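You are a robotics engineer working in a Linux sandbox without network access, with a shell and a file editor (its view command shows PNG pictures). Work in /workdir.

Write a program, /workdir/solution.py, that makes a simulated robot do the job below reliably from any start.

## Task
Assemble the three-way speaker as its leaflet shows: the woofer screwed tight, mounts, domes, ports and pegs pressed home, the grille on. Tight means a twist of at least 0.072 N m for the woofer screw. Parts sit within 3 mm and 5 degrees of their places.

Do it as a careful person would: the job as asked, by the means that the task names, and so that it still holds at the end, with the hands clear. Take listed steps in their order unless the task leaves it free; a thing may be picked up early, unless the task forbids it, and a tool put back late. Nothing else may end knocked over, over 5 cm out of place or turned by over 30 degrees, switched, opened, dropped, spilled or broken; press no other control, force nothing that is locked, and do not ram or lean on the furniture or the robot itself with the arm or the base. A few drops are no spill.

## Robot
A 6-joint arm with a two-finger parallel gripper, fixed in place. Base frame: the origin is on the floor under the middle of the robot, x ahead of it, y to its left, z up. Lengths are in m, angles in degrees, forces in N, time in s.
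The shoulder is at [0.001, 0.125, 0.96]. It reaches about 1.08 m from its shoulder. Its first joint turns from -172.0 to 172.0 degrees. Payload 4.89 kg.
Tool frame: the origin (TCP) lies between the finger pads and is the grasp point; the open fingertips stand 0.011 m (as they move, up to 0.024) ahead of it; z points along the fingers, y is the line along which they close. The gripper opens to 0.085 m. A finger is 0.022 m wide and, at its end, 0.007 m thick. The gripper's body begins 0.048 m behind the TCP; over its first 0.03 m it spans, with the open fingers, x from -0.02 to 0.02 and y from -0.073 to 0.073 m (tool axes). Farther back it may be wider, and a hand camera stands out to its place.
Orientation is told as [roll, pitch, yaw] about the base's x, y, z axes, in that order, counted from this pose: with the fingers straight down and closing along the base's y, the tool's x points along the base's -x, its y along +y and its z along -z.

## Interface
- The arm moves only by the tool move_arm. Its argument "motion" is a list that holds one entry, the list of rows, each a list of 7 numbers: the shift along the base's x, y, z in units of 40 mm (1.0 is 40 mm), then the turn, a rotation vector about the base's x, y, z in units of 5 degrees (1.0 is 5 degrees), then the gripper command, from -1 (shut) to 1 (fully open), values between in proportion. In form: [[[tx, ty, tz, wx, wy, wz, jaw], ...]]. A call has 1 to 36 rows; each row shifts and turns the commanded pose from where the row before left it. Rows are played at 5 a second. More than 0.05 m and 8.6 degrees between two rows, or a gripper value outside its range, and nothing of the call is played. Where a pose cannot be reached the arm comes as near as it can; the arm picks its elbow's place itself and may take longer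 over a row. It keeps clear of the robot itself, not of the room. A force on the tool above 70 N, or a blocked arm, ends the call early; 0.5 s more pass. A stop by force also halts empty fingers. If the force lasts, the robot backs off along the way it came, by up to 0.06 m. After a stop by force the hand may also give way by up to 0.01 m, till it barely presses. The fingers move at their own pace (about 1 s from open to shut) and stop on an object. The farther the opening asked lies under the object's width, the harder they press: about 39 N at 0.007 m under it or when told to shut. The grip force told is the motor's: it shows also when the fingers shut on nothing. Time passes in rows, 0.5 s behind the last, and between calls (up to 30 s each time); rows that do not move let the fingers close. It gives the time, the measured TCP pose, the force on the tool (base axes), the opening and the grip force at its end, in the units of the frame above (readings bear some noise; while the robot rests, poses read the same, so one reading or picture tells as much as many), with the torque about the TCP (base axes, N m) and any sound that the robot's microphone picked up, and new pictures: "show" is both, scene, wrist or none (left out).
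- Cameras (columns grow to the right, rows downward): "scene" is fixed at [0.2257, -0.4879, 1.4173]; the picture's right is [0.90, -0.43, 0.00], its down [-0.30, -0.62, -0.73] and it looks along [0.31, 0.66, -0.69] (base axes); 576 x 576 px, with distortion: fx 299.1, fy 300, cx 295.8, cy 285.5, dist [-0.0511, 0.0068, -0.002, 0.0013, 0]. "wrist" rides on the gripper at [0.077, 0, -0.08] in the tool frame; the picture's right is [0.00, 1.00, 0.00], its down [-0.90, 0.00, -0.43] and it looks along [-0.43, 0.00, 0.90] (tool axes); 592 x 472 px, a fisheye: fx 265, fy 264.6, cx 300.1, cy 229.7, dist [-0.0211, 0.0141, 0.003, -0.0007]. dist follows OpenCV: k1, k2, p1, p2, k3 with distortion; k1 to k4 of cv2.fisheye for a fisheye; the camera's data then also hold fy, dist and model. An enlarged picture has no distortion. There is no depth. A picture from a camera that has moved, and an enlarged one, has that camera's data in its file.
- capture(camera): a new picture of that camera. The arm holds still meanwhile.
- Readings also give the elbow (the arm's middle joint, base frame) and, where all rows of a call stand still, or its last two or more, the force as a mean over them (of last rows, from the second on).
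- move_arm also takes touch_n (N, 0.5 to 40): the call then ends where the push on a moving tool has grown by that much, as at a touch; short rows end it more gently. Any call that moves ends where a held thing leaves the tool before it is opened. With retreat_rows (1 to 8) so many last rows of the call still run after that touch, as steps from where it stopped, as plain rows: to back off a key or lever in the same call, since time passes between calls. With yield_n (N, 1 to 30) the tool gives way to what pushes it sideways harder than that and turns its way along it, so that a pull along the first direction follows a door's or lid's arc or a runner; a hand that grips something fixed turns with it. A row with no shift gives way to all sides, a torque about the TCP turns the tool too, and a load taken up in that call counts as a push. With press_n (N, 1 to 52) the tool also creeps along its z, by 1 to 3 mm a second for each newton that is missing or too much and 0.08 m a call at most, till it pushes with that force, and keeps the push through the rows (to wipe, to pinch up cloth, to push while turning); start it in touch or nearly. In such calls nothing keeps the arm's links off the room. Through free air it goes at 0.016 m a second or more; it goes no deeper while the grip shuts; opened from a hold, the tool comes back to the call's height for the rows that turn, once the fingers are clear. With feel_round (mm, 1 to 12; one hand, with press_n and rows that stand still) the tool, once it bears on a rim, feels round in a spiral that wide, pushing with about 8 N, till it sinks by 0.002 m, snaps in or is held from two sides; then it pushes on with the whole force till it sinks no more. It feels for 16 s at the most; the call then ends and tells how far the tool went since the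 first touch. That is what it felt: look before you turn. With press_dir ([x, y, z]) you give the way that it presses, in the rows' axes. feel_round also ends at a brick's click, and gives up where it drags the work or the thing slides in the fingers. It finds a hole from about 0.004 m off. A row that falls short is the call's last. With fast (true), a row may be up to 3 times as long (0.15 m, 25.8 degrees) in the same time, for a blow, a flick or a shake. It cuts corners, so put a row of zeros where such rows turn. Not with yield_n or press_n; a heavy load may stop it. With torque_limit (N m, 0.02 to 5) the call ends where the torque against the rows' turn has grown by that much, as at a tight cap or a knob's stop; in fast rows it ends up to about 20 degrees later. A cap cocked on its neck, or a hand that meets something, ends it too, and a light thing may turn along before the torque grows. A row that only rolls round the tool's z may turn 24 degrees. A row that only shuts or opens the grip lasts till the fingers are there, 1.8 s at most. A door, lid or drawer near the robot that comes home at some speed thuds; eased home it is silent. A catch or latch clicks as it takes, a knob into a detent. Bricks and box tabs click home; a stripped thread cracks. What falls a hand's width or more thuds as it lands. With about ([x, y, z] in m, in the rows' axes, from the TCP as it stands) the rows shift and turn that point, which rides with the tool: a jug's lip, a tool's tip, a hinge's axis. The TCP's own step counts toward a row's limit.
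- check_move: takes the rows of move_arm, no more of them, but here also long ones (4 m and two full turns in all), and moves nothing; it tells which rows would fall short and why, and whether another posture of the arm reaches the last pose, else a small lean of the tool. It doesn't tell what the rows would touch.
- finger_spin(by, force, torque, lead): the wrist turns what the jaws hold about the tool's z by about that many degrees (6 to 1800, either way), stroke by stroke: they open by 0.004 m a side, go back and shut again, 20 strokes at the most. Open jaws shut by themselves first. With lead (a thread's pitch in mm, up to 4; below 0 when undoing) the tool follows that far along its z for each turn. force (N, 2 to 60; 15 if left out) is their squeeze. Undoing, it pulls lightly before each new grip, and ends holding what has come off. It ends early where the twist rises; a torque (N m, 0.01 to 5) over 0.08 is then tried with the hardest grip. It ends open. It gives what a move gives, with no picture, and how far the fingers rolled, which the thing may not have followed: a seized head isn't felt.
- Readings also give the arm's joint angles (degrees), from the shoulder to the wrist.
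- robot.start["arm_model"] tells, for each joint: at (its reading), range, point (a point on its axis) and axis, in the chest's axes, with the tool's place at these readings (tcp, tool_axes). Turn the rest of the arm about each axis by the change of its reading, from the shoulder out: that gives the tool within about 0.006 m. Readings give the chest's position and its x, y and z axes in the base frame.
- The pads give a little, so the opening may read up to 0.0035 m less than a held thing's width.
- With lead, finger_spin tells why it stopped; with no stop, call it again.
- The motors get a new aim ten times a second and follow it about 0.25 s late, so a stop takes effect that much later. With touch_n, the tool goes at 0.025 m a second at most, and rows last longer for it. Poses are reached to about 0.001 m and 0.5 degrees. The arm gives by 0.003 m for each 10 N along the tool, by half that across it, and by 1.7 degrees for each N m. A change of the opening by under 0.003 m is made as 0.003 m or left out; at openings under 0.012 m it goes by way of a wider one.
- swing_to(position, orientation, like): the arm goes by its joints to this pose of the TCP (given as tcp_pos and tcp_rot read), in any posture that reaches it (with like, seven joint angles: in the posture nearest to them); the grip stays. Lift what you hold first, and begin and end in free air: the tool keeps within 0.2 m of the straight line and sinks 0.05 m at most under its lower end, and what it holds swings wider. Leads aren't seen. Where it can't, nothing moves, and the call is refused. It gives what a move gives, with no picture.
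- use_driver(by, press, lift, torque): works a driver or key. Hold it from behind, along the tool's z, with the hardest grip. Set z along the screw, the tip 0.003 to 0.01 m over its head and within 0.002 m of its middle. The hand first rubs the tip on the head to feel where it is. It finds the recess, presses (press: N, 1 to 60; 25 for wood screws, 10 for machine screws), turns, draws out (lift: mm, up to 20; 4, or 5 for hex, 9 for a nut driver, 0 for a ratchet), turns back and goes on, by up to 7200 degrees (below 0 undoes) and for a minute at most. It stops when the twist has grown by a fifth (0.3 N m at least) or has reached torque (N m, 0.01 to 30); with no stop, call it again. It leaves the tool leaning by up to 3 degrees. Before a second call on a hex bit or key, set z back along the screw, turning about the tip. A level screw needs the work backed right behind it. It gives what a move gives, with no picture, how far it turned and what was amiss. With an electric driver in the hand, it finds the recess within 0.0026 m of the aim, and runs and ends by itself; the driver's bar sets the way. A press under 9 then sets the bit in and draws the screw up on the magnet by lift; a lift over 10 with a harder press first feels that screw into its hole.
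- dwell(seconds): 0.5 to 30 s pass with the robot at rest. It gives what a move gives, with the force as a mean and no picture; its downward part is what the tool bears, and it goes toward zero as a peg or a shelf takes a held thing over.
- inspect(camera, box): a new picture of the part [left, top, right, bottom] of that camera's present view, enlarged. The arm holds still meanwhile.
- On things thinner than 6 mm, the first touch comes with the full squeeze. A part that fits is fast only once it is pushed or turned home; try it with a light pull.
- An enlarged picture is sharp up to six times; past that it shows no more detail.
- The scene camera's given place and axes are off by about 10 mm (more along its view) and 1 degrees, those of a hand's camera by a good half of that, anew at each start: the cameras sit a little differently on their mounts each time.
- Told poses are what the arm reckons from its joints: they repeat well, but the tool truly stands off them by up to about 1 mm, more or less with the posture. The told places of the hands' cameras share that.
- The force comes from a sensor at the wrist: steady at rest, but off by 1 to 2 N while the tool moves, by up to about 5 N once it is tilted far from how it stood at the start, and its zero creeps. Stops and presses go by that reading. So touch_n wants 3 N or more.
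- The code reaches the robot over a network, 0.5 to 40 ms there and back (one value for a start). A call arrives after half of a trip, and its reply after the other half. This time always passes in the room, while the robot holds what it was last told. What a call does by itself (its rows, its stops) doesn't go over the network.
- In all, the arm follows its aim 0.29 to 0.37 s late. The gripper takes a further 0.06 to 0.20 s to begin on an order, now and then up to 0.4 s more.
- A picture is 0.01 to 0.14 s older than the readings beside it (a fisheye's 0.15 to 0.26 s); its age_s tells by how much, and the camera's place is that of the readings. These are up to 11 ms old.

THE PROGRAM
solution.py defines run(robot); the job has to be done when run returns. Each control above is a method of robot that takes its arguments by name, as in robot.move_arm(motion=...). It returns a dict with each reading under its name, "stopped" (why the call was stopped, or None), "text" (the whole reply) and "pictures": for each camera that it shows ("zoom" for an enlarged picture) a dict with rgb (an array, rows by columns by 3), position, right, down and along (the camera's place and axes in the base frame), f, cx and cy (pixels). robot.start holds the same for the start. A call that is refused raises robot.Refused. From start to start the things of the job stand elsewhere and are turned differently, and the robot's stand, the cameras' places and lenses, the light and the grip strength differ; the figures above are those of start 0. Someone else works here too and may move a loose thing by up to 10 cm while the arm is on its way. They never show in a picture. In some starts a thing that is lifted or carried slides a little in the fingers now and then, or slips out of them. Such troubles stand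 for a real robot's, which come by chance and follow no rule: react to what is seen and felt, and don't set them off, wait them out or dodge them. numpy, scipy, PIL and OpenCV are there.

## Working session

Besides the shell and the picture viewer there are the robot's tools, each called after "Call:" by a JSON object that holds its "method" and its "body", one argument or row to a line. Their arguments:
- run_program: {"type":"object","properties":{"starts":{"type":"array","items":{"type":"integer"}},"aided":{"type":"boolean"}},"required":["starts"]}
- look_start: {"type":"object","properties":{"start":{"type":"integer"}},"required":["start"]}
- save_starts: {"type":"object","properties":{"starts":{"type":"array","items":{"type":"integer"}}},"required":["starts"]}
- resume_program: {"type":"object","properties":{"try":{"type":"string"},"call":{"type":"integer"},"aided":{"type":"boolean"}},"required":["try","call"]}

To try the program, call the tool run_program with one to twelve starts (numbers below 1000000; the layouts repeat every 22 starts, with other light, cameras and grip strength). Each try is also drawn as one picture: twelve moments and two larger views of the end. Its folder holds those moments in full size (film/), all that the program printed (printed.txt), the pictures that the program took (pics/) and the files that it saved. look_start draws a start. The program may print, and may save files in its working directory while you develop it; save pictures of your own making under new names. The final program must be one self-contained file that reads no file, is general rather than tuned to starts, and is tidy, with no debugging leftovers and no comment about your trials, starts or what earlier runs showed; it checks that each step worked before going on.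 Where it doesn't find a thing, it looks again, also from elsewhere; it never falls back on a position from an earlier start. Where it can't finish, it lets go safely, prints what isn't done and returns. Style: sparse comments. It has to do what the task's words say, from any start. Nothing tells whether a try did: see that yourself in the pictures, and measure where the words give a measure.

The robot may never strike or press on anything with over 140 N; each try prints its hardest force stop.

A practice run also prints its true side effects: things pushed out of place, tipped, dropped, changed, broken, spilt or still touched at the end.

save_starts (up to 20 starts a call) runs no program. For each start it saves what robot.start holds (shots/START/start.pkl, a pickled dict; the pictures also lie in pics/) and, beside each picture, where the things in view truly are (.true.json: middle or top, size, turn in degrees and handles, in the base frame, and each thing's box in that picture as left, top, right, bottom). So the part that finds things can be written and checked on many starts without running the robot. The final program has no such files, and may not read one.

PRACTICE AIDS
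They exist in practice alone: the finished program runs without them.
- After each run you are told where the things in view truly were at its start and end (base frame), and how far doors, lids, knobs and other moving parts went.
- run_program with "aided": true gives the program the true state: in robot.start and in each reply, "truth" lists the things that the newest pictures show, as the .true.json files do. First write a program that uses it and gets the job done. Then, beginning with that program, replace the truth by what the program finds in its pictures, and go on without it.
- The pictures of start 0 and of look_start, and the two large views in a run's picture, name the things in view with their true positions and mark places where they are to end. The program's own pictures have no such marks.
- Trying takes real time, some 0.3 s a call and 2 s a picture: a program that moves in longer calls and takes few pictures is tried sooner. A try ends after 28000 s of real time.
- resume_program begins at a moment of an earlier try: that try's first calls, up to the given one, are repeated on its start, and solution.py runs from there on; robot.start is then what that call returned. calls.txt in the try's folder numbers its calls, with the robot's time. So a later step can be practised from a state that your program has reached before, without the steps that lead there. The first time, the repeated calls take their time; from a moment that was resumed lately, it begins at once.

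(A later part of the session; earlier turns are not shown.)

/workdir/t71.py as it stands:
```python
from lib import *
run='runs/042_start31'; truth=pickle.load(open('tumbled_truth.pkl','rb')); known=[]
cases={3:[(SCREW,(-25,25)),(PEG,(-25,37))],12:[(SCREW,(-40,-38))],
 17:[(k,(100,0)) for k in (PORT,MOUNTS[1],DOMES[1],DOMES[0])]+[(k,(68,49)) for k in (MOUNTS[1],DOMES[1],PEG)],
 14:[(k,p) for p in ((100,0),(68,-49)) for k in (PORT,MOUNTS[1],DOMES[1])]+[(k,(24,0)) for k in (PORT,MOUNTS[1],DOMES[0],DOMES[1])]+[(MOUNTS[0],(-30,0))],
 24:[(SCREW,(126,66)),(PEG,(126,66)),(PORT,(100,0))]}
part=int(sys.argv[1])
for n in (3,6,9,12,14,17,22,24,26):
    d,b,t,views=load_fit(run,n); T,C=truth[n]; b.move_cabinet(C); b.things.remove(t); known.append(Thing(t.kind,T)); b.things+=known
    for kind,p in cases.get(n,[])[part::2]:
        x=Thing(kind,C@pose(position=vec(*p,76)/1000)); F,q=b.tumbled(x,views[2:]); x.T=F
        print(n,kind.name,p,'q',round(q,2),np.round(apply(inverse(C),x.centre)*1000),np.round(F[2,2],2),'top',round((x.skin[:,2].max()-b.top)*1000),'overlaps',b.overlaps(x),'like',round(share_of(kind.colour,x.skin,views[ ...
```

```bash
cd /workdir && cat src/e_arm.py | head -5; sed -n 280,300p src/i_job.py; cat src/g_plan.py
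```

```text
# ---------------------------------------------------------------- the robot's own shape

CAMERA_MOUNT = pose(axes(vec(-0.4305, 0, 0.9026), vec(0, 1, 0)), vec(0.077, 0, -0.08))
        """Looks at a part in its hole; gives how far it stands above its seat, or None if it is not there."""
        kind, bench = thing.kind, self.bench
        views = self.study(kind, thing.seat)
        cabinet, play = bench.cabinet.T, 0.06 if kind is PEG else np.clip(0.001 / kind.shape.radius, 0.02, 0.03)
        mouth = apply(cabinet, thing.seat + UP * kind.travel)
        twists = on_plane(0.0005, 0.01, 0.003, np.eye(3)[:2] * play)
        upright = cabinet @ pose(axes(UP, cabinet[:3, :3].T @ thing.T[:3, 0]), thing.seat)
        T, quality = thing.T, 0.0
        for guess in [thing.T] + [shifted(upright, UP * rise) for rise in np.arange(0, kind.travel - 0.001, 0.004)]:
            if quality < 0.68:
                T, quality = max((T, quality), fit(kind.shape, guess, views, twists, bench.neighbours(thing), mouth),
                                 key=second)
        rise, astray = (T - upright)[2, 3], norm(apply(inverse(T), mouth)[:2])
        DEBUG.fit("sight", thing, T, quality, views, "rise", round(rise * 1000, 2), "astray", round(astray * 1000, 2), "tilt", (inverse(cabinet) @ T)[:2, 2] / DEGREE)
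        highest = kind.travel - (0.0025 if kind is PEG else 0.0005)
        if quality < (0.3 if kind is SCREW else 0.42) or astray > 0.0025 or not -0.003 < rise < highest:
            return None
        thing.T = T
        return rise

    def confirm(self, thing):


# ---------------------------------------------------------------- planning

HOVER = 0.06
STEEPEST = 68 * DEGREE
SPINS = np.arange(24) * 15 * DEGREE
# Spots on the pads, in mm from their side and from their tip, and the cost of so small a bite.
BITES = {11: 0, 7: 0.08, 4.5: 0.25, 3.7: 0.4, 3: 0.55, 2.4: 0.9}
USUAL_SPOTS = [(11, bite) for bite in (11, 7, 4.5, 3.7, 3)] + [(bite, bite) for bite in (7, 4.5, 3)]
ALL_SPOTS = list(product((11, 7, 4.5, 3, 2.4), (7, 4.5, 3.7, 3, 2.4)))


@dataclass(eq=False)
class Grasp:
    G: np.ndarray               # the tool's pose in the thing's frame
    width: float
    opening: float
    cost: float


def pad_on(point, rotation, opening, across=0.0, depth=0.0):
    """The tool pose that has a spot of the pads, counted from the middle of their tips, at this point."""
    return pose(rotation, point - rotation @ vec(across, 0, fingertip(opening) - depth))


def tilted(angle):
    """The hand leaning by this angle; its camera is on the lower side where the angle is positive."""
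    return turn(vec(0, -angle, 0)) @ FINGERS_DOWN


def lowest_point(tool, opening):
    points, radii = hand_balls(opening)
    return (apply(tool, points)[..., 2] - radii).min(-1)


def way_out(tools):
    """The steepest way up that lies in the plane of the pads."""
    closing = tools[..., :3, 1]
    return unit(UP - closing * closing[..., 2:])


def symmetries(shape):
    return spun(np.arange(shape.symmetry) * 2 * math.pi / shape.symmetry if shape.symmetry else SPINS)


def endwise_holds(kind):
    """(point, width, rotation, cost, contacts) for taking a lying part by its two ends, also somewhat askew."""
    shape = kind.shape
    for side, skew, tilt in product((90, -90), (0, 9, -9, 17, -17, 26, -26), np.arange(-7, 8) * 7.5):
        rotation = kind.rests[0][:3, :3].T @ turn(UP * (side + skew) * DEGREE) @ tilted(tilt * DEGREE)
        closing = rotation[:, 1]
        low, high = (sign * (shape.profile @ (norm(closing[:2]), sign * closing[2])).max() / 1000 for sign in (-1, 1))
        point = shape.middle + closing * ((low + high) / 2 - shape.middle @ closing)
        ends = shape.middle + np.outer((-1, 1), kind.rests[0][0, :3] * shape.height / 2)
        yield point, round(float(high - low), 4), rotation, 0.4 + 0.02 * abs(skew), ends


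@cache
def grasps(kind, awkward=False):
    """Grasps that suit the fitting of a part, or awkward ones that will do to fetch it out of a corner."""
    shape, turned = kind.shape, isinstance(kind.shape, Lathe)
    tilts = np.arange(-21, 22) * 7.5 * DEGREE if turned else np.arange(-7, 8) * 6 * DEGREE
    twirls = SPINS[:6] if shape.symmetry == 4 else [0.0]
    grips = [*kind.grips, *kind.spare_grips] if awkward else kind.grips
    holds = [(UP * height, width, turn(UP * twirl) @ tilted(tilt), 0.3 * (tilt < -0.2), [UP * height])
             for (height, width), tilt, twirl in product(grips, tilts, twirls)]
    if awkward and turned and shape.height > shape.width:
        holds += endwise_holds(kind)
    spots = sorted({(side * (11 - edge), depth, BITES[edge] + BITES[depth])
                    for (edge, depth), side in product(ALL_SPOTS if awkward else USUAL_SPOTS, (1, -1))})
    found = []
    for (point, width, rotation, cost, contacts), (slack, slack_cost) in product(holds, ((0.011, 0), (0.005, 0.7))):
        opening = round(width + slack, 4)
        Gs = np.array([pad_on(point, rotation, width, across / 1000, depth / 1000) for across, depth, _ in spots])
        shut, spread = ((shape.distance(apply(Gs, points)) - radii).min(1)
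                        for points, radii in map(hand_balls, (width, opening)))
        x, _, z = np.moveaxis(apply(inverse(Gs), contacts), -1, 0)
        bite = np.minimum(PAD_WIDTH / 2 - np.abs(x), fingertip(width) - z).min(1)
        found += [Grasp(G, width, opening, cost + slack_cost + spot[2])
                  for G, spot, free in zip(Gs, spots, (spread > 0.0012) & (shut > -0.0008) & (bite > 0.001)) if free]
    return found


def blindness(grasp):
    """The cost of a grasp with which the camera sees the part's hole too nearly edge on."""
    eye = (grasp.G @ CAMERA_MOUNT)[:3, 3]
    return 3 * ramp(angle_between(eye, UP), 66 * DEGREE, 86 * DEGREE)


class Planner:
    def __init__(self, kinematics, bench):
        self.kinematics, self.bench = kinematics, bench
        self.spurned = []       # grasps with which the present step has gone wrong

    def gaps(self, tools, joints, opening, skip=(), load=None, cap=0.01):
        """For each tool pose, how near the hand, its load and the wrist come to anything but the bench top."""
        points, radii = hand_balls(opening)
        if load is not None:
            points, radii = np.vstack([points, load]), np.r_[radii, np.zeros(len(load))]
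        points = np.concatenate([apply(tools, points), self.kinematics.balls(joints)], 1)
        radii = np.r_[radii, self.kinematics.BALL_RADII]
        return self.bench.clearance(points, radii, skip, cap), (points[..., 2] - radii).min(1) - self.bench.top

    def prices(self, tools, openings, skip=(), touching=False, rise=HOVER):
        """The cost of working at each tool pose with the fingers at these openings; infinite where it can't be."""
        shape, tools = tools.shape[:-2], tools.reshape(-1, 4, 4)
        costs = np.full(len(tools), np.inf)
        lean = angle_between(tools[:, :3, 2], -UP)
        joints, ok = self.kinematics.solve(tools)
        raised, reachable = self.kinematics.solve(shifted(tools, rise * way_out(tools)))
        ok &= (lean < STEEPEST) & reachable
        floor = -0.0003 if touching else 0.001
        ok[ok] = lowest_point(tools[ok], min(openings)) > self.bench.top + floor
        costs[ok] = (0.5 * (lean / (45 * DEGREE)) ** 2 + 0.6 * ramp(joints[:, 2], 35 * DEGREE, 14 * DEGREE)
                     + 2 * np.abs(tools[:, 2, 1]))[ok]
        for opening in sorted(openings, reverse=True):
            for part in np.array_split(np.flatnonzero(ok), ok.sum() // 1500 + 1) if ok.any() else ():
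                around, above = self.gaps(tools[part], joints[part], opening, skip, cap=0.006)
                ok[part] = (around > 0.0004) & (above > floor)
                costs[part] += (0.6 * ramp(around, 0.006, 0.0004) + 0.6 * ramp(around, 0.0018, 0.0004)
                                + 0.2 * ramp(above, 0.003, 0.001) * (not touching))
        if ok.any():
            wrists = self.kinematics.balls(np.array([joints[ok], (joints + raised)[ok] / 2, raised[ok]]))
            room = self.bench.clearance(wrists, self.kinematics.BALL_RADII, skip, cap=0.012).min(0)
            costs[ok] += np.where(room > 0.0004, 1.5 * ramp(room, 0.012, 0.0004), np.inf)
        return np.where(ok, costs, np.inf).reshape(shape)

    def table(self, options, poses, thing, rise=HOVER):
        """Prices for each of these grasps with the thing at each of these poses."""
        costs = np.full((len(options), len(poses)), np.inf)
        for openings in {(grasp.width, grasp.opening) for grasp in options}:
            rows = [k for k, grasp in enumerate(options) if (grasp.width, grasp.opening) == openings]
            tools = poses @ np.array([options[k].G for k in rows])[:, None]
            costs[rows] = self.prices(tools, openings, [thing], thing.kind is SCREW, rise)
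        return costs

    def effort(self, A, tools):
        travel = np.abs(self.kinematics.solve(tools)[0] - self.kinematics.solve(A)[0])
        return 0.08 * travel.max(-1) + 0.02 * travel.sum(-1)

    def picks(self, thing, here, awkward=False):
        """(grasp, cost, the thing's pose as the grasp has it) for every way of taking a thing, cheapest first."""
        options, T = grasps(thing.kind, awkward), thing.T
        if thing.lying:
            T = pose(axes(T[:3, 2], -UP), T[:3, 3])
        poses = T @ symmetries(thing.kind.shape)
        costs = self.table(options, poses, thing) + self.effort(here, poses @ np.array([g.G for g in options])[:, None])
        for failure in self.spurned:
            costs[[abs(g.width - failure.width) < 0.002 and gap(g.G, failure.G)[1] < 0.2 for g in options]] += 0.5
        found = [(grasp, row.min() + grasp.cost, poses[row.argmin()]) for grasp, row in zip(options, costs)]
        return sorted((entry for entry in found if np.isfinite(entry[1])), key=second)

    def seatings(self, kind, seat):
        """The poses in which a part may be let go over its seat, and the cost of each."""
        cabinet = self.bench.cabinet.T
        poses = [cabinet @ pose(position=seat + UP * rise) @ symmetries(kind.shape) for rise in kind.release]
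        return np.concatenate(poses), np.repeat(0.8 * np.arange(len(poses)), len(poses[0]))

    def transfer(self, thing, picks, targets, target_costs):
        """The cheapest (pick, cost, target) that takes a thing to one of the target poses, or None."""
        best = None
        for first in range(0, len(picks), 40):
            batch = picks[first:first + 40]
            if best and batch[0][1] > best[1]:
                break
            costs = self.table([pick[0] for pick in batch], targets, thing, thing.kind.travel + 0.02) + target_costs
            for (grasp, cost, start), row in zip(batch, costs):
                if np.isfinite(row.min()):
                    row = row + cost + self.effort(start @ grasp.G, targets @ grasp.G)
                    if not best or row.min() < best[1]:
                        best = (grasp, cost, start), row.min(), targets[row.argmin()]
        return best

    def parking(self, thing, count=6):
        """Free places on the bench, within easy reach and not far from the thing."""
        bench, radius = self.bench, thing.kind.shape.radius
        spots = bench.spots(0.02, radius + 0.02)
        room = bench.clearance(spots[:, None] + UP * 0.012, radius, [thing], cap=0.08)
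        costs = (-25 * room + 2 * norm(spots - thing.centre) + 3 * norm(spots - bench.cabinet.centre)
                 + 4 * np.abs(norm(level(spots - bench.base)) - 0.66))
        costs[(room < 0.012) | (norm(level(spots - thing.centre)) < 0.03)] = np.inf
        while count and np.isfinite(costs.min()):
            spot, count = spots[costs.argmin()], count - 1
            costs[norm(spots - spot) < 0.07] = np.inf
            yield spot

    def restings(self, kind, spot):
        """Poses in which a part can be put down at a spot, its top toward the robot first."""
        toward = azimuth(self.bench.base - spot)
        for rest in kind.rests[:1 if kind.rests[0][2, 2] < 0.7 else 2]:
            rest = shifted(rest, -level(apply(rest, kind.shape.middle)))
            for yaw in (0, 45, -45, 90, -90) if kind.shape.symmetry or rest[2, 2] < 0.7 else (0,):
                yield spun(toward + yaw * DEGREE, spot + UP * 0.0005) @ rest

    def direct(self, thing, seat, here):
        picks = [(grasp, cost + blindness(grasp), T) for grasp, cost, T in self.picks(thing, here)]
        return self.transfer(thing, sorted(picks, key=second), *self.seatings(thing.kind, seat))

    def relay(self, thing, picks, seat=None):
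        """A transfer to a free place; with a seat, its cost includes that of going on from there to the seat."""
        plans, before = [], thing.T
        slants, costs = vec(*(angle_between(pick[0].G[:3, 2], UP) for pick in picks)), vec(*map(second, picks))
        for spot in self.parking(thing) if picks else ():
            for T in self.restings(thing.kind, spot + UP * 0.004 * (thing.kind is SCREW and before[2, 2] < -0.7)):
                poses, leans = T @ symmetries(thing.kind.shape), np.abs(slants - angle_between(T[:3, 2], -UP))
                apt = np.sort(np.argsort(costs + 9 * ramp(leans, 45 * DEGREE, 90 * DEGREE))[:40])
                plan = self.transfer(thing, [picks[k] for k in apt], poses, np.zeros(len(poses)))
                if plan and seat is None:
                    return plan
                if plan:
                    thing.T = T
                    onward, thing.T = self.direct(thing, seat, plan[2] @ plan[0][0].G), before
                    plans += [(plan[0], 0.5 * plan[1] + onward[1], plan[2])] if onward else []
            if len(plans) > 3:
                break
        return min(plans, key=second, default=None)

    def course(self, thing, seat, here, patience):
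        """The next transfer for a thing and whether it leads to the seat; a relay has to save more than `patience`."""
        plan = self.direct(thing, seat, here)
        if plan and plan[1] < 2.5 + patience:
            return plan, True
        picks = self.picks(thing, here)
        if not picks or picks[0][1] > 1.5:
            picks = self.picks(thing, here, awkward=True)
        relay = self.relay(thing, picks, seat)
        return (plan, True) if plan and (not relay or plan[1] < relay[1] + patience) else (relay, False)

    def shove(self, thing, here):
        """The tool poses between which the shut fingers push a thing out into the open."""
        bench, options = self.bench, []
        G = np.array([pad_on(np.zeros(3), tilted(tilt * DEGREE), 0.0, across / 1000)
                      for tilt, across in product((0, 12, -12, 20, -20, 30, -30), (0, 4, -4, 7, -7))])
        heights = bench.top + 0.0012 - lowest_point(G, 0.0)
        G = shifted(G, UP * heights[:, None])[heights < min(thing.centre[2], bench.top + 0.007) - 0.0005]
        for yaw, length in product(np.arange(120) * 3 * DEGREE, (0.025, 0.045, 0.065)):
            way = heading(yaw + math.pi / 2)
            track = thing.skin + way * np.linspace(0.005, length, 6)[:, None, None]
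            room = bench.clearance(track, 0.0, [thing], cap=0.025)
            if room.min() > -0.0005 and bench.holds(track[-1], 0.02).all():
                rear = ((thing.centre - thing.skin) @ way).max() + 0.014
                stops = level(thing.centre) + way * np.linspace(-rear - 0.005, length - rear, 4)[:, None]
                tools = spun(yaw, stops)[:, None] @ G
                costs = self.prices(tools, [0.0], [thing]).max(0) + self.effort(here, tools[0]) - 200 * room[-1]
                costs += 10 * length + 20 * max(norm(level(stops[-1] - bench.base)) - 0.85, 0)
                options.append((tools[[0, -1], costs.argmin()], costs.min()))
        options = sorted((option for option in options if np.isfinite(option[1])), key=second)
        if not options:
            raise Trouble(f"the {thing.kind.name} cannot be got at")
        return next((tools for tools, _ in options[:60:4] if self.frees(thing, tools)), options[0][0])

    def frees(self, thing, tools):
        """Whether a thing can be taken once it has been pushed from one tool pose to the other."""
        before, push = thing.T, (tools[1] - tools[0])[:3, 3]
        thing.T = shifted(before, push - 0.005 * unit(push))
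        picks, thing.T = self.picks(thing, tools[1], awkward=True), before
        return bool(picks) and picks[0][1] < 2.2

    def viewpoint(self, target, distance, here, opening, skip=(), load=None, unlike=()):
        """A tool pose from which the camera has a clear view of the target, unlike that from some other places."""
        rays = np.array([UP * math.cos(tilt) + heading(bearing) * math.sin(tilt)
                         for tilt, bearing in product(vec(8, 22, 36, 50) * DEGREE, SPINS[::2])])
        sight = target + rays[:, None] * np.linspace(0.03, distance, 14)[:, None]
        costs = 1.5 * angle_between(rays, UP) + 3 * (self.bench.clearance(sight, 0.004, skip) < 0)
        for eye in unlike:
            costs += 2.5 * ramp(angle_between(rays, eye - target), 35 * DEGREE, 15 * DEGREE)
        cameras = pose(axes(-rays[:, None], heading(SPINS[::2])), (target + rays * distance)[:, None])
        tools = (cameras @ inverse(CAMERA_MOUNT)).reshape(-1, 4, 4)
        joints, ok = self.kinematics.solve(tools)
        ok &= np.minimum(*self.gaps(tools, joints, opening, skip, load, cap=0.03)) > 0.02
        costs = np.where(ok, np.repeat(costs, cameras.shape[1]) + 2 * self.effort(here, tools), np.inf)
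        if not ok.any():
            raise Trouble("no place to look from")
        return tools[costs.argmin()]

    def route(self, A, B, opening, skip=(), load=None, upright=None):
        """The tool's poses, row by row, on a free way from A to B; `upright` is a tool axis to keep near plumb."""
        def raised(T, height, pull):
            return shifted(T, UP * max(height - T[2, 3], 0) + pull * unit(level(self.bench.base - T[:3, 3])))

        def least_gaps(tools):
            return np.minimum(*self.gaps(tools, self.kinematics.solve(tools)[0], opening, skip, load, cap=0.035))

        def roomier(T):
            options = shifted(T, 0.04 * unit(heading(SPINS[::2]) + UP * vec(0.2, 1)[:, None, None]).reshape(-1, 3))
            return options[np.where(self.kinematics.solve(options)[1], least_gaps(options), -1).argmax()]

        def ways():
            heights = self.bench.top + vec(0.1, 0.14, 0.18, 0.23, 0.29, 0.36, 0.44)
            yield A, B
            for h in heights:
                yield A, raised(A, h, 0), raised(B, h, 0), B
            for pull, h in product((0.06, 0.14, 0.25), heights):
                yield (A, raised(A, min(h, A[2, 3] + 0.04), 0), raised(A, h, pull), raised(B, h, pull),
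                       raised(B, min(h, B[2, 3] + 0.04), 0), B)
            for (C, D), pull, h in product([(roomier(A), roomier(B))], (0, 0.14), heights):
                yield A, C, raised(C, h, pull), raised(D, h, pull), D, B

        ends, judged = least_gaps(np.array([A, B])), []
        for way in ways():
            path = self.kinematics.path(way)
            gaps = least_gaps(path)
            away = [norm(path[:, :3, 3] - T[:3, 3]) + 0.1 * gap(path, T)[1] for T in (A, B)]
            near_ends = np.minimum(*(end - 0.3 * abs(end) - 0.001 + 0.2 * run for end, run in zip(ends, away)))
            margin = np.where(gaps >= near_ends, 0.03, gaps).min()
            if upright is not None and angle_between(path[:, :3, :3] @ upright, UP).max() > 25 * DEGREE:
                margin = min(margin, 0.006)
            if margin > 0.022:
                return path
            judged.append((path, margin))
        path, margin = max(judged, key=second)
        if margin < min(0.003, ends.min() - 0.003):
            raise Trouble("no free way")
        return path

    def bearing(self, frames, opening, here, skip=(), frame_costs=0.0):
        """The tool pose in which the fingertips bear on the origin of one of these level frames."""
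        G = np.array([pad_on(np.zeros(3), tilted(tilt), opening, np.sign(tilt) * PAD_WIDTH / 2)
                      for tilt in vec(0, 12, -12, 22, -22, 32, -32, 42, -42) * DEGREE])
        tools = frames @ G[:, None]
        costs = (self.prices(shifted(tools, UP * 0.003), [opening], skip, rise=0.035) + self.effort(here, tools)
                 + 3 * angle_between(tools[..., :3, 2], -UP) + frame_costs)
        if not np.isfinite(costs.min()):
            raise Trouble("the fingertips cannot be brought to bear")
        return tools.reshape(-1, 4, 4)[costs.argmin()]

    def stroke(self, screw, foot, opening):
        """The tool pose, fingertips at a screw's foot, from which it turns the farthest clockwise, and how far."""
        yaws, options = -np.arange(48) * 7.5 * DEGREE, []
        for tilt in vec(0, 6, -6, 10, -10, 14, -14, 19, -19, 24, -24) * DEGREE:
            G = pad_on(np.zeros(3), tilted(tilt), opening, np.sign(tilt) * (PAD_WIDTH / 2 - 0.0025))
            tools = spun(yaws, foot - UP * lowest_point(G, opening)) @ G
            free = np.isfinite(self.prices(shifted(tools, UP * 0.0025), [opening], [screw], rise=0.025))
            runs = [np.argmin(np.r_[np.roll(free, -first), False]) for first in range(len(free))]
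            sweep = (max(runs) - 1) * 7.5 * DEGREE
            options.append(((tools[np.argmax(runs)], sweep), min(sweep, 2.0) - 2.5 * abs(tilt) - 9 * (sweep < 0.5)))
        (tool, sweep), _ = max(options, key=second)
        if sweep < 0.5:
            raise Trouble("the screw cannot be reached to turn it")
        return tool, sweep
```

```bash
cd /workdir && cat src/h_drive.py; cat dbg.py lib.py resume.py drop.py e2.py build.py t60.py
```

```text
# ---------------------------------------------------------------- driving the arm

def straight(A, B, step=0.045):
    shift, angle = gap(A, B)
    count = max(math.ceil(max(shift / step, angle / (8 * DEGREE))), 1)
    return list(between(A, B, np.arange(1, count + 1) / count))


class Arm:
    def __init__(self, robot):
        self.robot, self.kinematics = robot, Kinematics(robot.start)
        self.lens, self.opening = Lens(mat_tint([robot.start["pictures"]["wrist"]])), MAX_OPENING
        self.biases, self.mount_readings = [np.zeros(3)], []
        self.read(robot.start)
        self.fisheye = self.view(robot.start["pictures"]["wrist"])
        self.aim = self.T

    def read(self, reply):
        self.reply, self.width = reply, round(float(np.clip(reply["grip_width"], 0, MAX_OPENING)), 4)
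        rotation = Rotation.from_euler("xyz", reply["tcp_rot"], degrees=True).as_matrix() @ FINGERS_DOWN
        self.T = pose(rotation, reply["tcp_pos"] + np.median(self.biases[-25:], 0))

    def view(self, picture):
        view = View(picture, self.lens)
        if len(self.biases) < 36:
            self.locate_camera(view)
        hide_hand(view, self.width)
        self.T = view.told @ inverse(self.lens.mount)
        self.biases.append(self.T[:3, 3] - self.reply["tcp_pos"])
        DEBUG.keep(picture, self)
        return view

    def locate_camera(self, view):
        """Tells a shift of the camera on the hand from a bias of the pose readings, which does not turn with it."""
        tool = view.told @ inverse(CAMERA_MOUNT)
        self.mount_readings.append(np.column_stack([tool[:3, :3], np.eye(3), tool[:3, 3] - self.reply["tcp_pos"]]))
        system = np.vstack([*self.mount_readings, 0.1 * np.eye(3, 7, 3)])
        shift = np.linalg.lstsq(system[:, :6], system[:, 6], rcond=None)[0][:3]
        self.lens.mount = shifted(CAMERA_MOUNT, shift * (norm(shift) > 0.0007))

    def wide(self):
        return self.view(self.robot.capture(camera="wrist")["pictures"]["wrist"])

    def zoom(self, point, radius):
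        self.fisheye.told = self.T @ self.lens.mount
        rim = self.fisheye.project(point + radius * heading(np.arange(4) * math.pi / 2) @ self.fisheye.told[:3, :3].T)
        size = vec(*self.fisheye.clear.shape[::-1]) - 1
        low = np.clip(rim.min(0), 0, size - 40)
        box = np.r_[low, np.clip(rim.max(0), low + 40, size)]
        return self.view(self.robot.inspect(camera="wrist", box=box.round().astype(int).tolist())["pictures"]["zoom"])

    def move(self, poses, **guards):
        """Plays a row for each pose; gives the reason for a stop."""
        for first in range(0, len(poses), 36):
            chain = np.array([self.aim, *poses[first:first + 36]])
            turns = rotvec_of(chain[1:, :3, :3] @ np.swapaxes(chain[:-1, :3, :3], 1, 2))
            jaws = np.full(len(turns), np.clip(2 * self.opening / MAX_OPENING - 1, -1, 1))
            rows = np.column_stack([np.diff(chain[:, :3, 3], axis=0) / 0.04, turns / (5 * DEGREE), jaws])
            self.read(self.robot.move_arm(motion=[rows.round(5).tolist()], **guards))
            DEBUG.move(self, chain, guards)
            # Rows go on from the arm's own aim, about which its true pose scatters; a stop resets that aim.
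            shift, angle = gap(self.T, chain[-1])
            astray = self.reply["stopped"] or shift > 0.0013 or angle > DEGREE
            self.aim = self.T if astray else between(chain[-1], self.T, 0.3 * (np.abs(rows[:, :6]).max() > 1e-4))
            if self.reply["stopped"]:
                break
        return self.reply["stopped"]

    def glide(self, poses):
        """Moves through free air and comes to rest."""
        for _ in range(4):
            stop = self.move([*poses, poses[-1], poses[-1]])
            # Open fingers that have only borne on a part are also told that it has left them.
            if stop and not ("left the tool" in stop and self.opening > 0):
                raise Trouble(stop.split(";")[0])
            shifts, angles = gap(np.array(poses), self.T)
            if not stop and shifts[-1] < 0.003:
                return
            nearest = (shifts + 0.1 * angles).argmin()
            poses = [*straight(self.aim, poses[nearest]), *poses[nearest + 1:]]
        self.kinematics.refused.append(self.kinematics.solve(poses[-1])[0])
        raise Trouble("the arm fell short")

    def settle(self, B, weights, tolerance):
        """Aims at B again until the tool is that near, along the axes that count."""
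        for _ in range(4):
            if norm((self.T - B)[:3, 3] * weights) > tolerance:
                self.move([B])

    def shift(self, offset):
        self.glide(straight(self.aim, shifted(self.aim, offset)))

    def lower(self, B, force, way=UP, gently=(0.006, 0.0)):
        """Comes down to B along `way`, gently between two heights over it; gives the distance left at a touch."""
        height = max((self.aim - B)[:3, 3] @ way, 0.001)
        above, high, low = (shifted(B, way * rise) for rise in np.clip((height, *gently), 0, height))
        poses = straight(self.aim, above) + straight(above, high, 0.02) + straight(high, low, 0.0015)
        stop = self.move([*poses, *straight(low, B, 0.02)], touch_n=force)
        return max((self.T - B)[:3, 3] @ way, 1e-6) if stop else 0.0

    def feel(self, force, radius):
        """Feels round, so many mm wide, for the hole on whose rim the held part bears; tells whether it sank in."""
        stop = self.move([self.aim] * 5, press_n=force, press_dir=[0, 0, -1], feel_round=radius)
        DEBUG("feel", self.reply["text"].replace("\n", " ")[:400])
        return "sank" in str(stop) or "snap" in str(self.reply.get("heard"))

    def push(self, force):
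        """Presses straight down; tells whether something snapped home."""
        self.move([self.aim] * 7, press_n=force, press_dir=[0, 0, -1])
        DEBUG("push", self.reply.get("heard"), self.width, self.reply["ft_force"])
        return "snap" in str(self.reply.get("heard"))

    def grip(self, opening):
        if abs(opening - self.opening) > 0.001:
            self.opening = opening
            self.move([self.aim])


class Ratchet:
    """Turns a screw with the fingertips, stroke by stroke, just clear of the face that its head closes on."""
    OPENING, LEAD, CLEARANCE, STEP = 0.016, 0.0008, 0.0004, 23 * DEGREE

    def __init__(self, arm, start, foot):
        self.arm, self.start, self.foot = arm, start, foot
        self.angle = 0.0

    def poses(self, first, last, step, rise):
        turns = turn(np.outer(np.linspace(first, last, math.ceil(abs(last - first) / step) + 1), -UP))
        return shifted(swivelled(self.start, turns, self.foot), UP * rise)

    def stroke(self, angle, torque, step=STEP):
        """Takes a new grip and turns, drawn down by the thread; tells whether the screw withstood that torque."""
        arm, rise = self.arm, self.CLEARANCE + self.LEAD * angle / (2 * math.pi)
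        back, forth = self.poses(self.angle, 0, self.STEP, rise), self.poses(0, angle, step, rise)
        arm.opening = self.OPENING
        arm.move([arm.aim, *back], fast=True)
        arm.settle(forth[0], UP, 0.00026)
        arm.opening = 0.0
        stop = arm.move(forth @ inverse(forth[0]) @ arm.aim, torque_limit=torque, fast=True)
        turned = -azimuth((arm.T[:3, :3] @ self.start[:3, :3].T)[:, 0])
        self.angle = max((turned + 0.1) % (2 * math.pi) - 0.1, 0.0)
        arm.aim = arm.aim if stop else shifted(forth[-1], -UP * self.LEAD * angle / (2 * math.pi))
        DEBUG("stroke", round(self.angle / DEGREE), "of", round(angle / DEGREE), torque, stop and stop[:40], arm.width, "clear", (arm.T[2, 3] - self.start[2, 3]) * 1000, "M", arm.reply["moment"], "F", arm.reply["ft_force"], arm.reply.get("heard"))
        return "torque" in str(stop) and self.gripping and arm.T[2, 3] > self.start[2, 3] + 0.0001

    @property
    def gripping(self):
        return abs(self.arm.width - SCREW.shape.width) < 0.002

    def tighten(self, sweep):
        """Runs the screw in and turns it hard; tells whether it then stands the twist that counts as tight."""
        short, slowly = min(sweep, 36 * DEGREE), 4 * DEGREE
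        for _ in range(math.ceil(8 * 2 * math.pi / sweep)):
            if not self.stroke(sweep, 0.07) and self.gripping:
                continue
            if self.stroke(short, 0.08, slowly):
                self.stroke(short, 0.115, slowly)
                if self.stroke(short, 0.08, slowly):
                    return True
            if not self.gripping:
                break
        return False
import pickle,time,math
import numpy as np, cv2
np.set_printoptions(precision=2,suppress=True,linewidth=200)
class Debug:
    "Development log; the build leaves every line that calls it out of the final program."
    def __init__(s): s.g=None; s.job=None; s.n=0; s.t0=time.time(); s.log=None; s.calls=0; s.quiet=True; s.pics=[]; s.later=0
    def __call__(s,*a):
        if s.quiet: return
        t=s.job.arm.reply['time'] if s.job else 0
        s.log.write(f'{t:6.1f} {time.time()-s.t0:5.0f} '+' '.join(f'{x:.4g}' if isinstance(x,float) else str(x) for x in a)+'\n'); s.log.flush()
    def detail(s,*a): s('   cand',*[(np.round(x*1000) if isinstance(x,np.ndarray) else float(x) if not isinstance(x,str) else x) for x in a])
    def begin(s,job):
        s.job=job; s.quiet=False; s.log=open('log.txt','w'); s.g=job.survey.__globals__
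        if 'arm_model' in job.arm.robot.start: pickle.dump(job.arm.robot.start,open('start.pkl','wb'))
    def later_look(s,job,thing):
        if thing.kind.name=='peg': s('peg after snap'); job.sight(thing)
    def keep(s,picture,arm): pass
    def move(s,arm,chain,guards):
        if s.quiet: return
        r=arm.reply
        with open('moves.pkl','ab') as f: pickle.dump(dict(t=r['time'],chain=chain,T=arm.T,stop=r['stopped'],guards=guards,F=r['ft_force'],M=r['moment'],q=r['joint angles'],w=r['grip_width']),f)
        if r['stopped'] or r.get('heard') or any('reach' in k for k in r): s('   move',guards,'|',(r['stopped'] or '').split(';')[0].replace('the force on the tool changed by as much as was asked','touch'),'|',r.get('heard') or '',*[k for k in r if 'reach' in k],'F',r['ft_force'],'err',(arm.T-chain[-1])[:3,3]*1000)
    def fit(s,what,thing,T,q,views,*more,shape=None):
        if s.quiet: return
        g=s.g; s.n+=1; sh=shape or thing.kind.shape
        s(f'   #{s.n}',what,thing.kind.name,'q',round(float(q),2),'d',(g['apply'](T,sh.middle)-thing.centre)*1000,'rot',np.degrees(g['rotvec_of'](T[:3,:3]@thing.T[:3,:3].T)),*more)
        ims=[]
        for v in views:
            im=v.rgb[...,::-1].copy(); im[v.clear==0]//=2
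            P,_=sh.outline(g['apply'](g['inverse'](T),v.eye))
            for u in v.project(g['apply'](T,P)): cv2.circle(im,(int(u[0]*8),int(u[1]*8)),8,(255,0,255),-1,cv2.LINE_AA,3)
            ims.append(cv2.resize(im,None,fx=592/im.shape[0],fy=592/im.shape[0]))
        im=np.hstack(ims); cv2.putText(im,f'{s.n} {what} {thing.kind.name} {q:.2f}',(4,22),0,.7,(0,0,255),2); cv2.imwrite(f'f{s.n:03d}.jpg',im)
        pickle.dump(dict(what=what,kind=thing.kind.name,T0=thing.T,T=T,q=q,tool=s.job.arm.T,width=s.job.arm.width,lens=(views[0].lens.tint,views[0].lens.correction,views[0].lens.gain),
            things=[(t.kind.name,t.T,t.seat is not None) for t in s.job.bench.things if t is not thing],
            views=[(cv2.imencode('.png',v.rgb)[1],v.told,v.focal,v.centre,v.fisheye,np.packbits(v.clear)) for v in views]),open(f'f{s.n:03d}.pkl','wb')) if what!='register' or q<.7 else None
    def plan(s,plan):
        g=s.g; (grasp,c,start),total,end=plan; lean=lambda T:round(math.degrees(g['angle_between']((T@grasp.G)[:3,2],-g['UP'])))
        R=grasp.G[:3,:3]; spot=R.T@(np.array([0,0,0.])-grasp.G[:3,3])
        return f"cost {c:.2f}/{total:.2f} grasp {grasp.cost:.2f} w {grasp.width*1000:.0f}/{grasp.opening*1000:.0f} lean {lean(start)}>{lean(end)} r {np.hypot(start[0,3]-.06,start[1,3]):.2f}>{np.hypot(end[0,3]-.06,end[1,3]):.2f} z {end[2,3]*1000:.1f}"
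    def checkpoint(s,job,steps):
        b=job.bench
        pickle.dump(dict(things=[(t.kind.name,t.T,t.seat) for t in b.things],frame=b.frame,depth=b.depth,top=b.top,bits=np.packbits(b.filled),shape=b.filled.shape,
            lens=(job.arm.lens.tint,job.arm.lens.correction,job.arm.lens.gain),mount=job.arm.lens.mount,biases=job.arm.biases,opening=job.arm.opening,left=len(steps)+s.later,time=job.arm.reply['time']),open(f'state{len(steps)+s.later:02d}.pkl','wb'))
        import resource; s('checkpoint',len(steps)+s.later,'cpu',round(time.process_time()),'MB',resource.getrusage(0).ru_maxrss//1024)
DEBUG=Debug()
import glob,pickle,time,sys
from dbg import DEBUG
for _f in sorted(glob.glob('/workdir/src/[a-w]_*.py')): exec(compile(open(_f).read(),_f,'exec'))
np.set_printoptions(precision=4,suppress=True,linewidth=200)
NAMES={'cabinet':'three-way cabinet','woofer':'square woofer','grille':'slatted grille','midrange dome':'dome midrange','tweeter dome':'dome tweeter','port':'bass port','peg':'grille peg','screw':'woofer screw'}
def L(s,n): return pickle.load(open(f'/workdir/data/{s}/{n}.pkl','rb'))
def draw(view,things,scale=1):
    im=cv2.resize(view.rgb[...,::-1].copy(),None,fx=scale,fy=scale,interpolation=cv2.INTER_CUBIC)
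    for t in things:
        P,_=t.kind.shape.outline(apply(inverse(t.T),view.eye))
        for u in (view.project(apply(t.T,P))+.5)*scale-.5: cv2.circle(im,(int(u[0]*8),int(u[1]*8)),6,(255,0,255),-1,cv2.LINE_AA,3)
    return im
def tile(ims,cols,size=None,out='/workdir/v/a.png'):
    if size: ims=[cv2.resize(i,None,fx=size/max(i.shape[:2]),fy=size/max(i.shape[:2]),interpolation=cv2.INTER_AREA) for i in ims]
    H=max(i.shape[0] for i in ims);W=max(i.shape[1] for i in ims)
    ims=[cv2.copyMakeBorder(i,0,H-i.shape[0],0,W-i.shape[1],0) for i in ims]
    while len(ims)%cols: ims.append(np.zeros_like(ims[0]))
    cv2.imwrite(out,np.vstack([np.hstack(ims[i:i+cols]) for i in range(0,len(ims),cols)]))
def load_views(s):
    recs=L(s,'recs'); E,g,C=L(s,'cal2'); lens=Lens(mat_tint([p for p in recs if p['tag']=='calwide']),E,g)
    V={}
    for p in recs[2:]:
        v=View(p,lens); hide_hand(v,.085); V.setdefault(p['tag'],[]).append(v)
    return V,C
KINDS={k.name:k for k in PARTS+BLOCKS+[CABINET]}
def load_bench(s):
    things,frame,depth,bits,shape=L(s,'bench'); kin=Kinematics(L(s,'start'))
    b=Bench.__new__(Bench); b.things=[Thing(KINDS[n],T) for n,T in things]; b.cabinet=b.things[0]; b.base=kin.base; b.top=b.cabinet.T[2,3]
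    b.frame,b.depth=frame,depth; b.filled=np.unpackbits(bits)[:np.prod(shape)].reshape(shape).astype(bool)
    back=b.ORIGIN[1]+np.arange(shape[1])*b.CELL>depth
    b.filled&=ndimage.binary_dilation(ndimage.binary_opening(b.filled[...,1:3].all(-1),np.ones((2,2))))[...,None]|back[None,:,None]; b.measure_clutter()
    return b,kin
def load_fit(run,n,scale=1):
    d=pickle.load(open(f'{run}/f{n:03d}.pkl','rb')); lens=Lens(*d['lens']); views=[]
    for png,told,focal,centre,fisheye,clear in d['views']:
        rgb=cv2.imdecode(png,1); clear=np.unpackbits(clear)[:rgb.shape[0]*rgb.shape[1]].reshape(rgb.shape[:2])
        if scale!=1: rgb=cv2.resize(rgb,None,fx=scale,fy=scale,interpolation=cv2.INTER_AREA); clear=cv2.resize(clear,rgb.shape[1::-1],interpolation=cv2.INTER_NEAREST)
        v=View.__new__(View); v.rgb,v.lens,v.told,v.focal,v.centre,v.fisheye,v.clear,v.colours=rgb,lens,told,focal*scale,(centre+.5)*scale-.5,fisheye,clear,{}
        views.append(v)
    b=Bench.__new__(Bench); b.things=[Thing(KINDS[k],T,np.zeros(3) if s else None) for k,T,s in d['things']]; b.cabinet=b.things[0]; b.top=b.cabinet.T[2,3]
    t=Thing(KINDS[d['kind']],d['T0']); b.things.append(t)
    return d,b,t,views
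def load_moves(run):
    out=[]
    with open(f'{run}/moves.pkl','rb') as f:
        while True:
            try: out.append(pickle.load(f))
            except EOFError: return out
def load_state(run,nn):
    s=pickle.load(open(f'/workdir/runs/{run}/state{nn:02d}.pkl','rb')); kin=Kinematics(pickle.load(open(f'/workdir/runs/{run}/start.pkl','rb')))
    b=object.__new__(Bench); b.things=[Thing(KINDS[n],T,seat) for n,T,seat in s['things']]
    b.cabinet=b.things[0]; b.base=kin.base; b.top=s['top']; b.frame=s['frame']; b.depth=s['depth']; b.refuted=[]; 
    b.filled=np.unpackbits(s['bits'])[:np.prod(s['shape'])].reshape(s['shape']).astype(bool); b.measure_clutter()
    return b,kin,Planner(kin,b)
def load_pics(run,t0,t1,lens,width=0.085):
    import json
    from PIL import Image
    calls=[l.split() for l in open(f'/workdir/runs/{run}/calls.txt') if l[0].isdigit()]
    times=[float(c[1]) for c in calls if c[3] in ('capture','inspect')]
    files=sorted(glob.glob(f'/workdir/runs/{run}/pics/*.json'),key=lambda f:int(f.split('/')[-1].split('_')[0]))[2:]
    out=[]
    for f,t in zip(files,times):
        if t0<=t<=t1:
            d=json.load(open(f)); d['rgb']=np.array(Image.open(f[:-4]+'png').convert('RGB')); v=View(d,lens); hide_hand(v,width); v.time=t; v.name=f.split('/')[-1]; out.append(v)
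    return out
def pic(run,name,lens,width=0.085):
    import json
    from PIL import Image
    f=glob.glob(f'/workdir/runs/{run}/pics/{name:03d}_*.json')[0]
    d=json.load(open(f)); d['rgb']=np.array(Image.open(f[:-4]+'png').convert('RGB')); v=View(d,lens); hide_hand(v,width); v.name=name; return v
def resurvey(run,first,last):
    "bench and lens from the survey pictures first..last of a run"
    import os
    cache=f'/workdir/runs/{run}/resurvey.pkl'
    names=[int(f.split('/')[-1][:3]) for f in sorted(glob.glob(f'/workdir/runs/{run}/pics/*.json'))]
    lens=Lens((0.19,0.16)); views=[pic(run,n,lens) for n in names if first<=n<=last]
    wides=[v for v in views if v.fisheye is not None]; lens.tint=mat_tint([{'rgb':v.rgb} for v in wides[:6]])
    if os.path.exists(cache): T,lens.correction,lens.gain=pickle.load(open(cache,'rb'))
    else:
        T=cabinet_poses(wides[0])[0][0]; T=calibrate(views[:12],CABINET.shape,T,0.012); T=calibrate(views,CABINET.shape,T,0.003,0.72)
        pickle.dump((T,lens.correction,lens.gain),open(cache,'wb'))
    b=Bench(Thing(CABINET,T),vec(.06,0,.96),wides); b.detect([GRILLE,*BLOCKS],views)
    return b,lens,views
"resume.py RUN NN [steps to do]: builds solution.py so that it goes on from that checkpoint; prints the call number."
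import sys,pickle,os,subprocess,re
run,nn=sys.argv[1],int(sys.argv[2]); todo=sys.argv[3] if len(sys.argv)>3 else ':'
exp='/workdir/'+sys.argv[4] if len(sys.argv)>4 else '/none'
d=f'/workdir/runs/{run}'; S=run.split('start')[1]
st=f'{d}/start.pkl' if os.path.exists(f'{d}/start.pkl') else f'/workdir/shots/{S}/start.pkl'
state=pickle.load(open(f'{d}/state{nn:02d}.pkl','rb'))
open('/tmp/shim.py','w').write(f'''

def run(robot):
    import pickle,os
    class Proxy:
        start=pickle.load(open({st!r},'rb'))
        def __getattr__(s,k): return getattr(robot,k)
    job=Job(Proxy()); steps=job.steps(); arm=job.arm
    s=pickle.load(open('{d}/state{nn:02d}.pkl','rb'))
    arm.lens.tint,arm.lens.correction,arm.lens.gain=s['lens']; arm.biases=s['biases']; arm.lens.mount=s.get('mount',CAMERA_MOUNT); arm.opening=s['opening']
    arm.read(robot.dwell(seconds=0.5)); arm.aim=arm.T
    kinds={{k.name:k for k in [CABINET,*BLOCKS,*PARTS]}}
    b=object.__new__(Bench); b.things=[]
    for name,T,seat in s['things']:
        if seat is not None: seat=min((x[3] for x in steps if x[2].name==name),key=lambda x:norm(x-seat))
        b.things.append(Thing(kinds[name],T,seat))
    b.cabinet=b.things[0]; b.base=arm.kinematics.base; b.top=s['top']; b.frame=s['frame']; b.depth=s['depth']
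    
    b.filled=np.unpackbits(s['bits'])[:np.prod(s['shape'])].reshape(s['shape']).astype(bool); b.measure_clutter()
    job.bench=b; job.planner=Planner(arm.kinematics,b)
    DEBUG.begin(job)
    if os.path.exists({exp!r}): exec(open({exp!r}).read(),dict(globals(),job=job,arm=arm,bench=b,robot=robot)); return
    job.work(steps[-s['left']:], slice(*[int(x) if x else None for x in {todo!r}.split(':')]))
''')
subprocess.run(['python3','build.py','/tmp/shim.py'])
t=open('solution.py').read()
t=t.replace("def work(self, steps):","def work(self, steps, part=slice(None)):\n        later=steps[part.stop:] if part.stop else []; steps=steps[part]; DEBUG.later=len(later)")
open('solution.py','w').write(t)
print([l.strip() for l in open(f'{d}/calls.txt') if re.match(r'\d+ [\d.]+ s',l) and abs(float(l.split()[1])-state['time'])<0.11], state['time'])
"drop.py RUN NN STEPS f1,f2,...: resume with the held thing let go at these shares of successive carries"
import sys,subprocess
run,nn,part,fr=sys.argv[1:5]
subprocess.run(['python3','resume.py',run,nn,part])
open('solution.py','a').write(f'''

_todo=[{fr}]
def _travel(self,B,opening=None):
    arm=self.arm
    if self.held and _todo and gap(arm.T,B)[0]>0.08 and norm(level(B[:3,3]-self.bench.cabinet.centre))<0.17:
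        upright = self.G[2, :3] if self.held.kind.shape.symmetry else None
        path=self.planner.route(arm.T,B,round(arm.width,3),*self.cargo(),upright); f=_todo.pop(0)
        k=int(round(f*(len(path)-1)))
        chain=np.array([arm.aim,*path[:k+2]]); turns=rotvec_of(chain[1:,:3,:3]@np.swapaxes(chain[:-1,:3,:3],1,2))
        jaws=np.full(len(turns),-1.0); jaws[max(k-1,0):]=2*(self.grasp.width+0.012)/MAX_OPENING-1
        rows=np.column_stack([np.diff(chain[:,:3,3],axis=0)/0.04,turns/(5*DEGREE),jaws])
        for i in range(0,len(rows),36): arm.read(arm.robot.move_arm(motion=[rows[i:i+36].round(5).tolist()]))
        DEBUG("DROPPED",self.held.kind.name,f,k,len(path),arm.T[:3,3],apply(inverse(self.bench.cabinet.T),arm.T[:3,3]),arm.reply.get("heard"))
        arm.aim=arm.T; arm.move([arm.aim]*2); arm.move([arm.aim])
        raise Trouble("the held thing left the tool (rehearsal)")
    _old(self,B,opening)
_old,Job.travel=Job.travel,_travel
''')
# experiment: drop parts over the cabinet and photograph where they land
import pickle
def drop_one(kind, seat, back, n):
    job.grasp=None; job.planner.spurned=[]
    job.fetch(kind, seat); thing=job.held
    plan=job.planner.transfer(thing, [(job.grasp, 0, thing.T)], *job.planner.seatings(kind, seat))
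    goal=inverse(bench.cabinet.T)@plan[2]; mouth=seat[2]+kind.travel-goal[2,3]
    B=shifted(bench.cabinet.T@goal, UP*(mouth+0.018))@job.G
    path=job.planner.route(arm.T,B,round(arm.width,3),*job.cargo(),job.G[2,:3] if kind.shape.symmetry else None)
    path=np.array([*path,path[-1],path[-1],path[-1]]); k=max(len(path)-3-back,1)
    chain=np.array([arm.aim,*path[:k+2]]); turns=rotvec_of(chain[1:,:3,:3]@np.swapaxes(chain[:-1,:3,:3],1,2))
    jaws=np.full(len(turns),-1.0); jaws[max(k-2,0):]=2*(job.grasp.width+0.012)/MAX_OPENING-1
    rows=np.column_stack([np.diff(chain[:,:3,3],axis=0)/0.04,turns/(5*DEGREE),jaws])
    for i in range(0,len(rows),36): arm.read(robot.move_arm(motion=[rows[i:i+36].round(5).tolist()]))
    arm.aim=arm.T; arm.opening=job.grasp.width+0.012; arm.move([arm.aim]*2)
    thing.T=arm.T@inverse(job.G); last=thing.centre; bench.things.remove(thing); job.held=None
    arm.shift(UP*0.05)
    views=job.look_over(last,0.3); truth=robot.capture(camera='wrist')['truth']
    name={'woofer':'square woofer','grille':'slatted grille','midrange dome':'dome midrange','tweeter dome':'dome tweeter','port':'bass port','peg':'grille peg','screw':'woofer screw'}.get(kind.name,kind.name)
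    c=[vec(*x['centre']) if 'centre' in x else vec(*x['middle']) for x in truth if x['name']==name]
    c=[x for x in c if all(norm(x-y)>0.006 for y in taken+[t.centre for t in bench.things if t.kind is kind])]
    true=min(c,key=lambda x:norm(x-last)) if c else None
    print(n,kind.name,'back',back,'of',len(path)-3,'last',np.round(apply(inverse(bench.cabinet.T),last)*1000),'true',None if true is None else np.round(apply(inverse(bench.cabinet.T),true)*1000))
    if true is not None:
        taken.append(true); eyes=[]
        for _ in range(3):
            job.face(true,0.17+1.2*kind.shape.radius,MAX_OPENING,unlike=eyes); eyes.append(job.eye)
            views.append(arm.wide() if kind is GRILLE else arm.zoom(true,1.5*kind.shape.radius+0.03))
    t=Thing(kind,pose(position=(last if true is None else true)-kind.shape.middle))
    DEBUG.fit('drop',t,t.T,0.0,views)
taken=[]
seats={k:list(np.array(k.seats)/1000) for k in PARTS}
import glob,sys,re
text=''.join(open(f).read() for f in sorted(glob.glob('/workdir/src/[a-w]_*.py')))
if 'final' in sys.argv:
    text=''.join(l for l in text.splitlines(True) if not l.lstrip().startswith('DEBUG'))
    assert 'DEBUG' not in text
else:
    text=text.replace("\nUP = ","\nimport sys; sys.path.insert(0,'/workdir'); from dbg import DEBUG\nUP = ",1)
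    for a in sys.argv[1:]: text+=open(a).read()
open('/workdir/solution.py','w').write(text); compile(text,'solution.py','exec')
from lib import *
rows=[]
DEBUG.detail=lambda *a: rows.append(a)
for s in map(int,sys.argv[1:]):
    V,C=load_views(s); th=L(s,'truth'); rows.clear()
    wides=V['calwide']+V['survey']; zooms=V['cal']+V['tile']
    b=Bench(Thing(CABINET,C),vec(.06,0,.96),wides)
    b.detect([GRILLE,*BLOCKS],wides); b.detect(PARTS,zooms+wides)
    low={}
    for name,c,score,q,foot,like in rows:
        if any(t.kind.name==name and norm(t.centre-c)<1e-6 for t in b.things):
            low[name]=np.minimum(low.get(name,[9,9]),[q,like])
    bad=[]
    for t in b.things[1:]:
        c=[vec(*x['centre']) for x in th if x['name']==NAMES.get(t.kind.name,t.kind.name)]
        e=min([norm((x-t.centre)) for x in c],default=0)*1000
        if e>3.5 and "block" not in t.kind.name: bad.append((t.kind.name,round(float(e),1)))
    print(s,' '.join(f"{k[:3]}{k[-5:-3] if ' ' in k else ''}:{v[0]:.2f}/{v[1]:.2f}" for k,v in sorted(low.items())),'missing',[k.name for k in PARTS+BLOCKS if b.missing(k)],bad,flush=True)
```

```bash
cd /workdir && export OMP_NUM_THREADS=1 OPENBLAS_NUM_THREADS=1 && python3 build.py && cp -r src old/src_ctx6a && (python3 t60.py 0 1 2 3 4 5 6 7 8 9 10 > o1 2>&1 & python3 t60.py 11 12 13 14 15 16 17 18 19 20 21 > o2 2>&1; wait); cat o1 o2; cat t70.py t71.py
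```

```text
Still running in the background as job /tmp/bash_jobs.1000/a740df59ddc3 (pid 11405).
```

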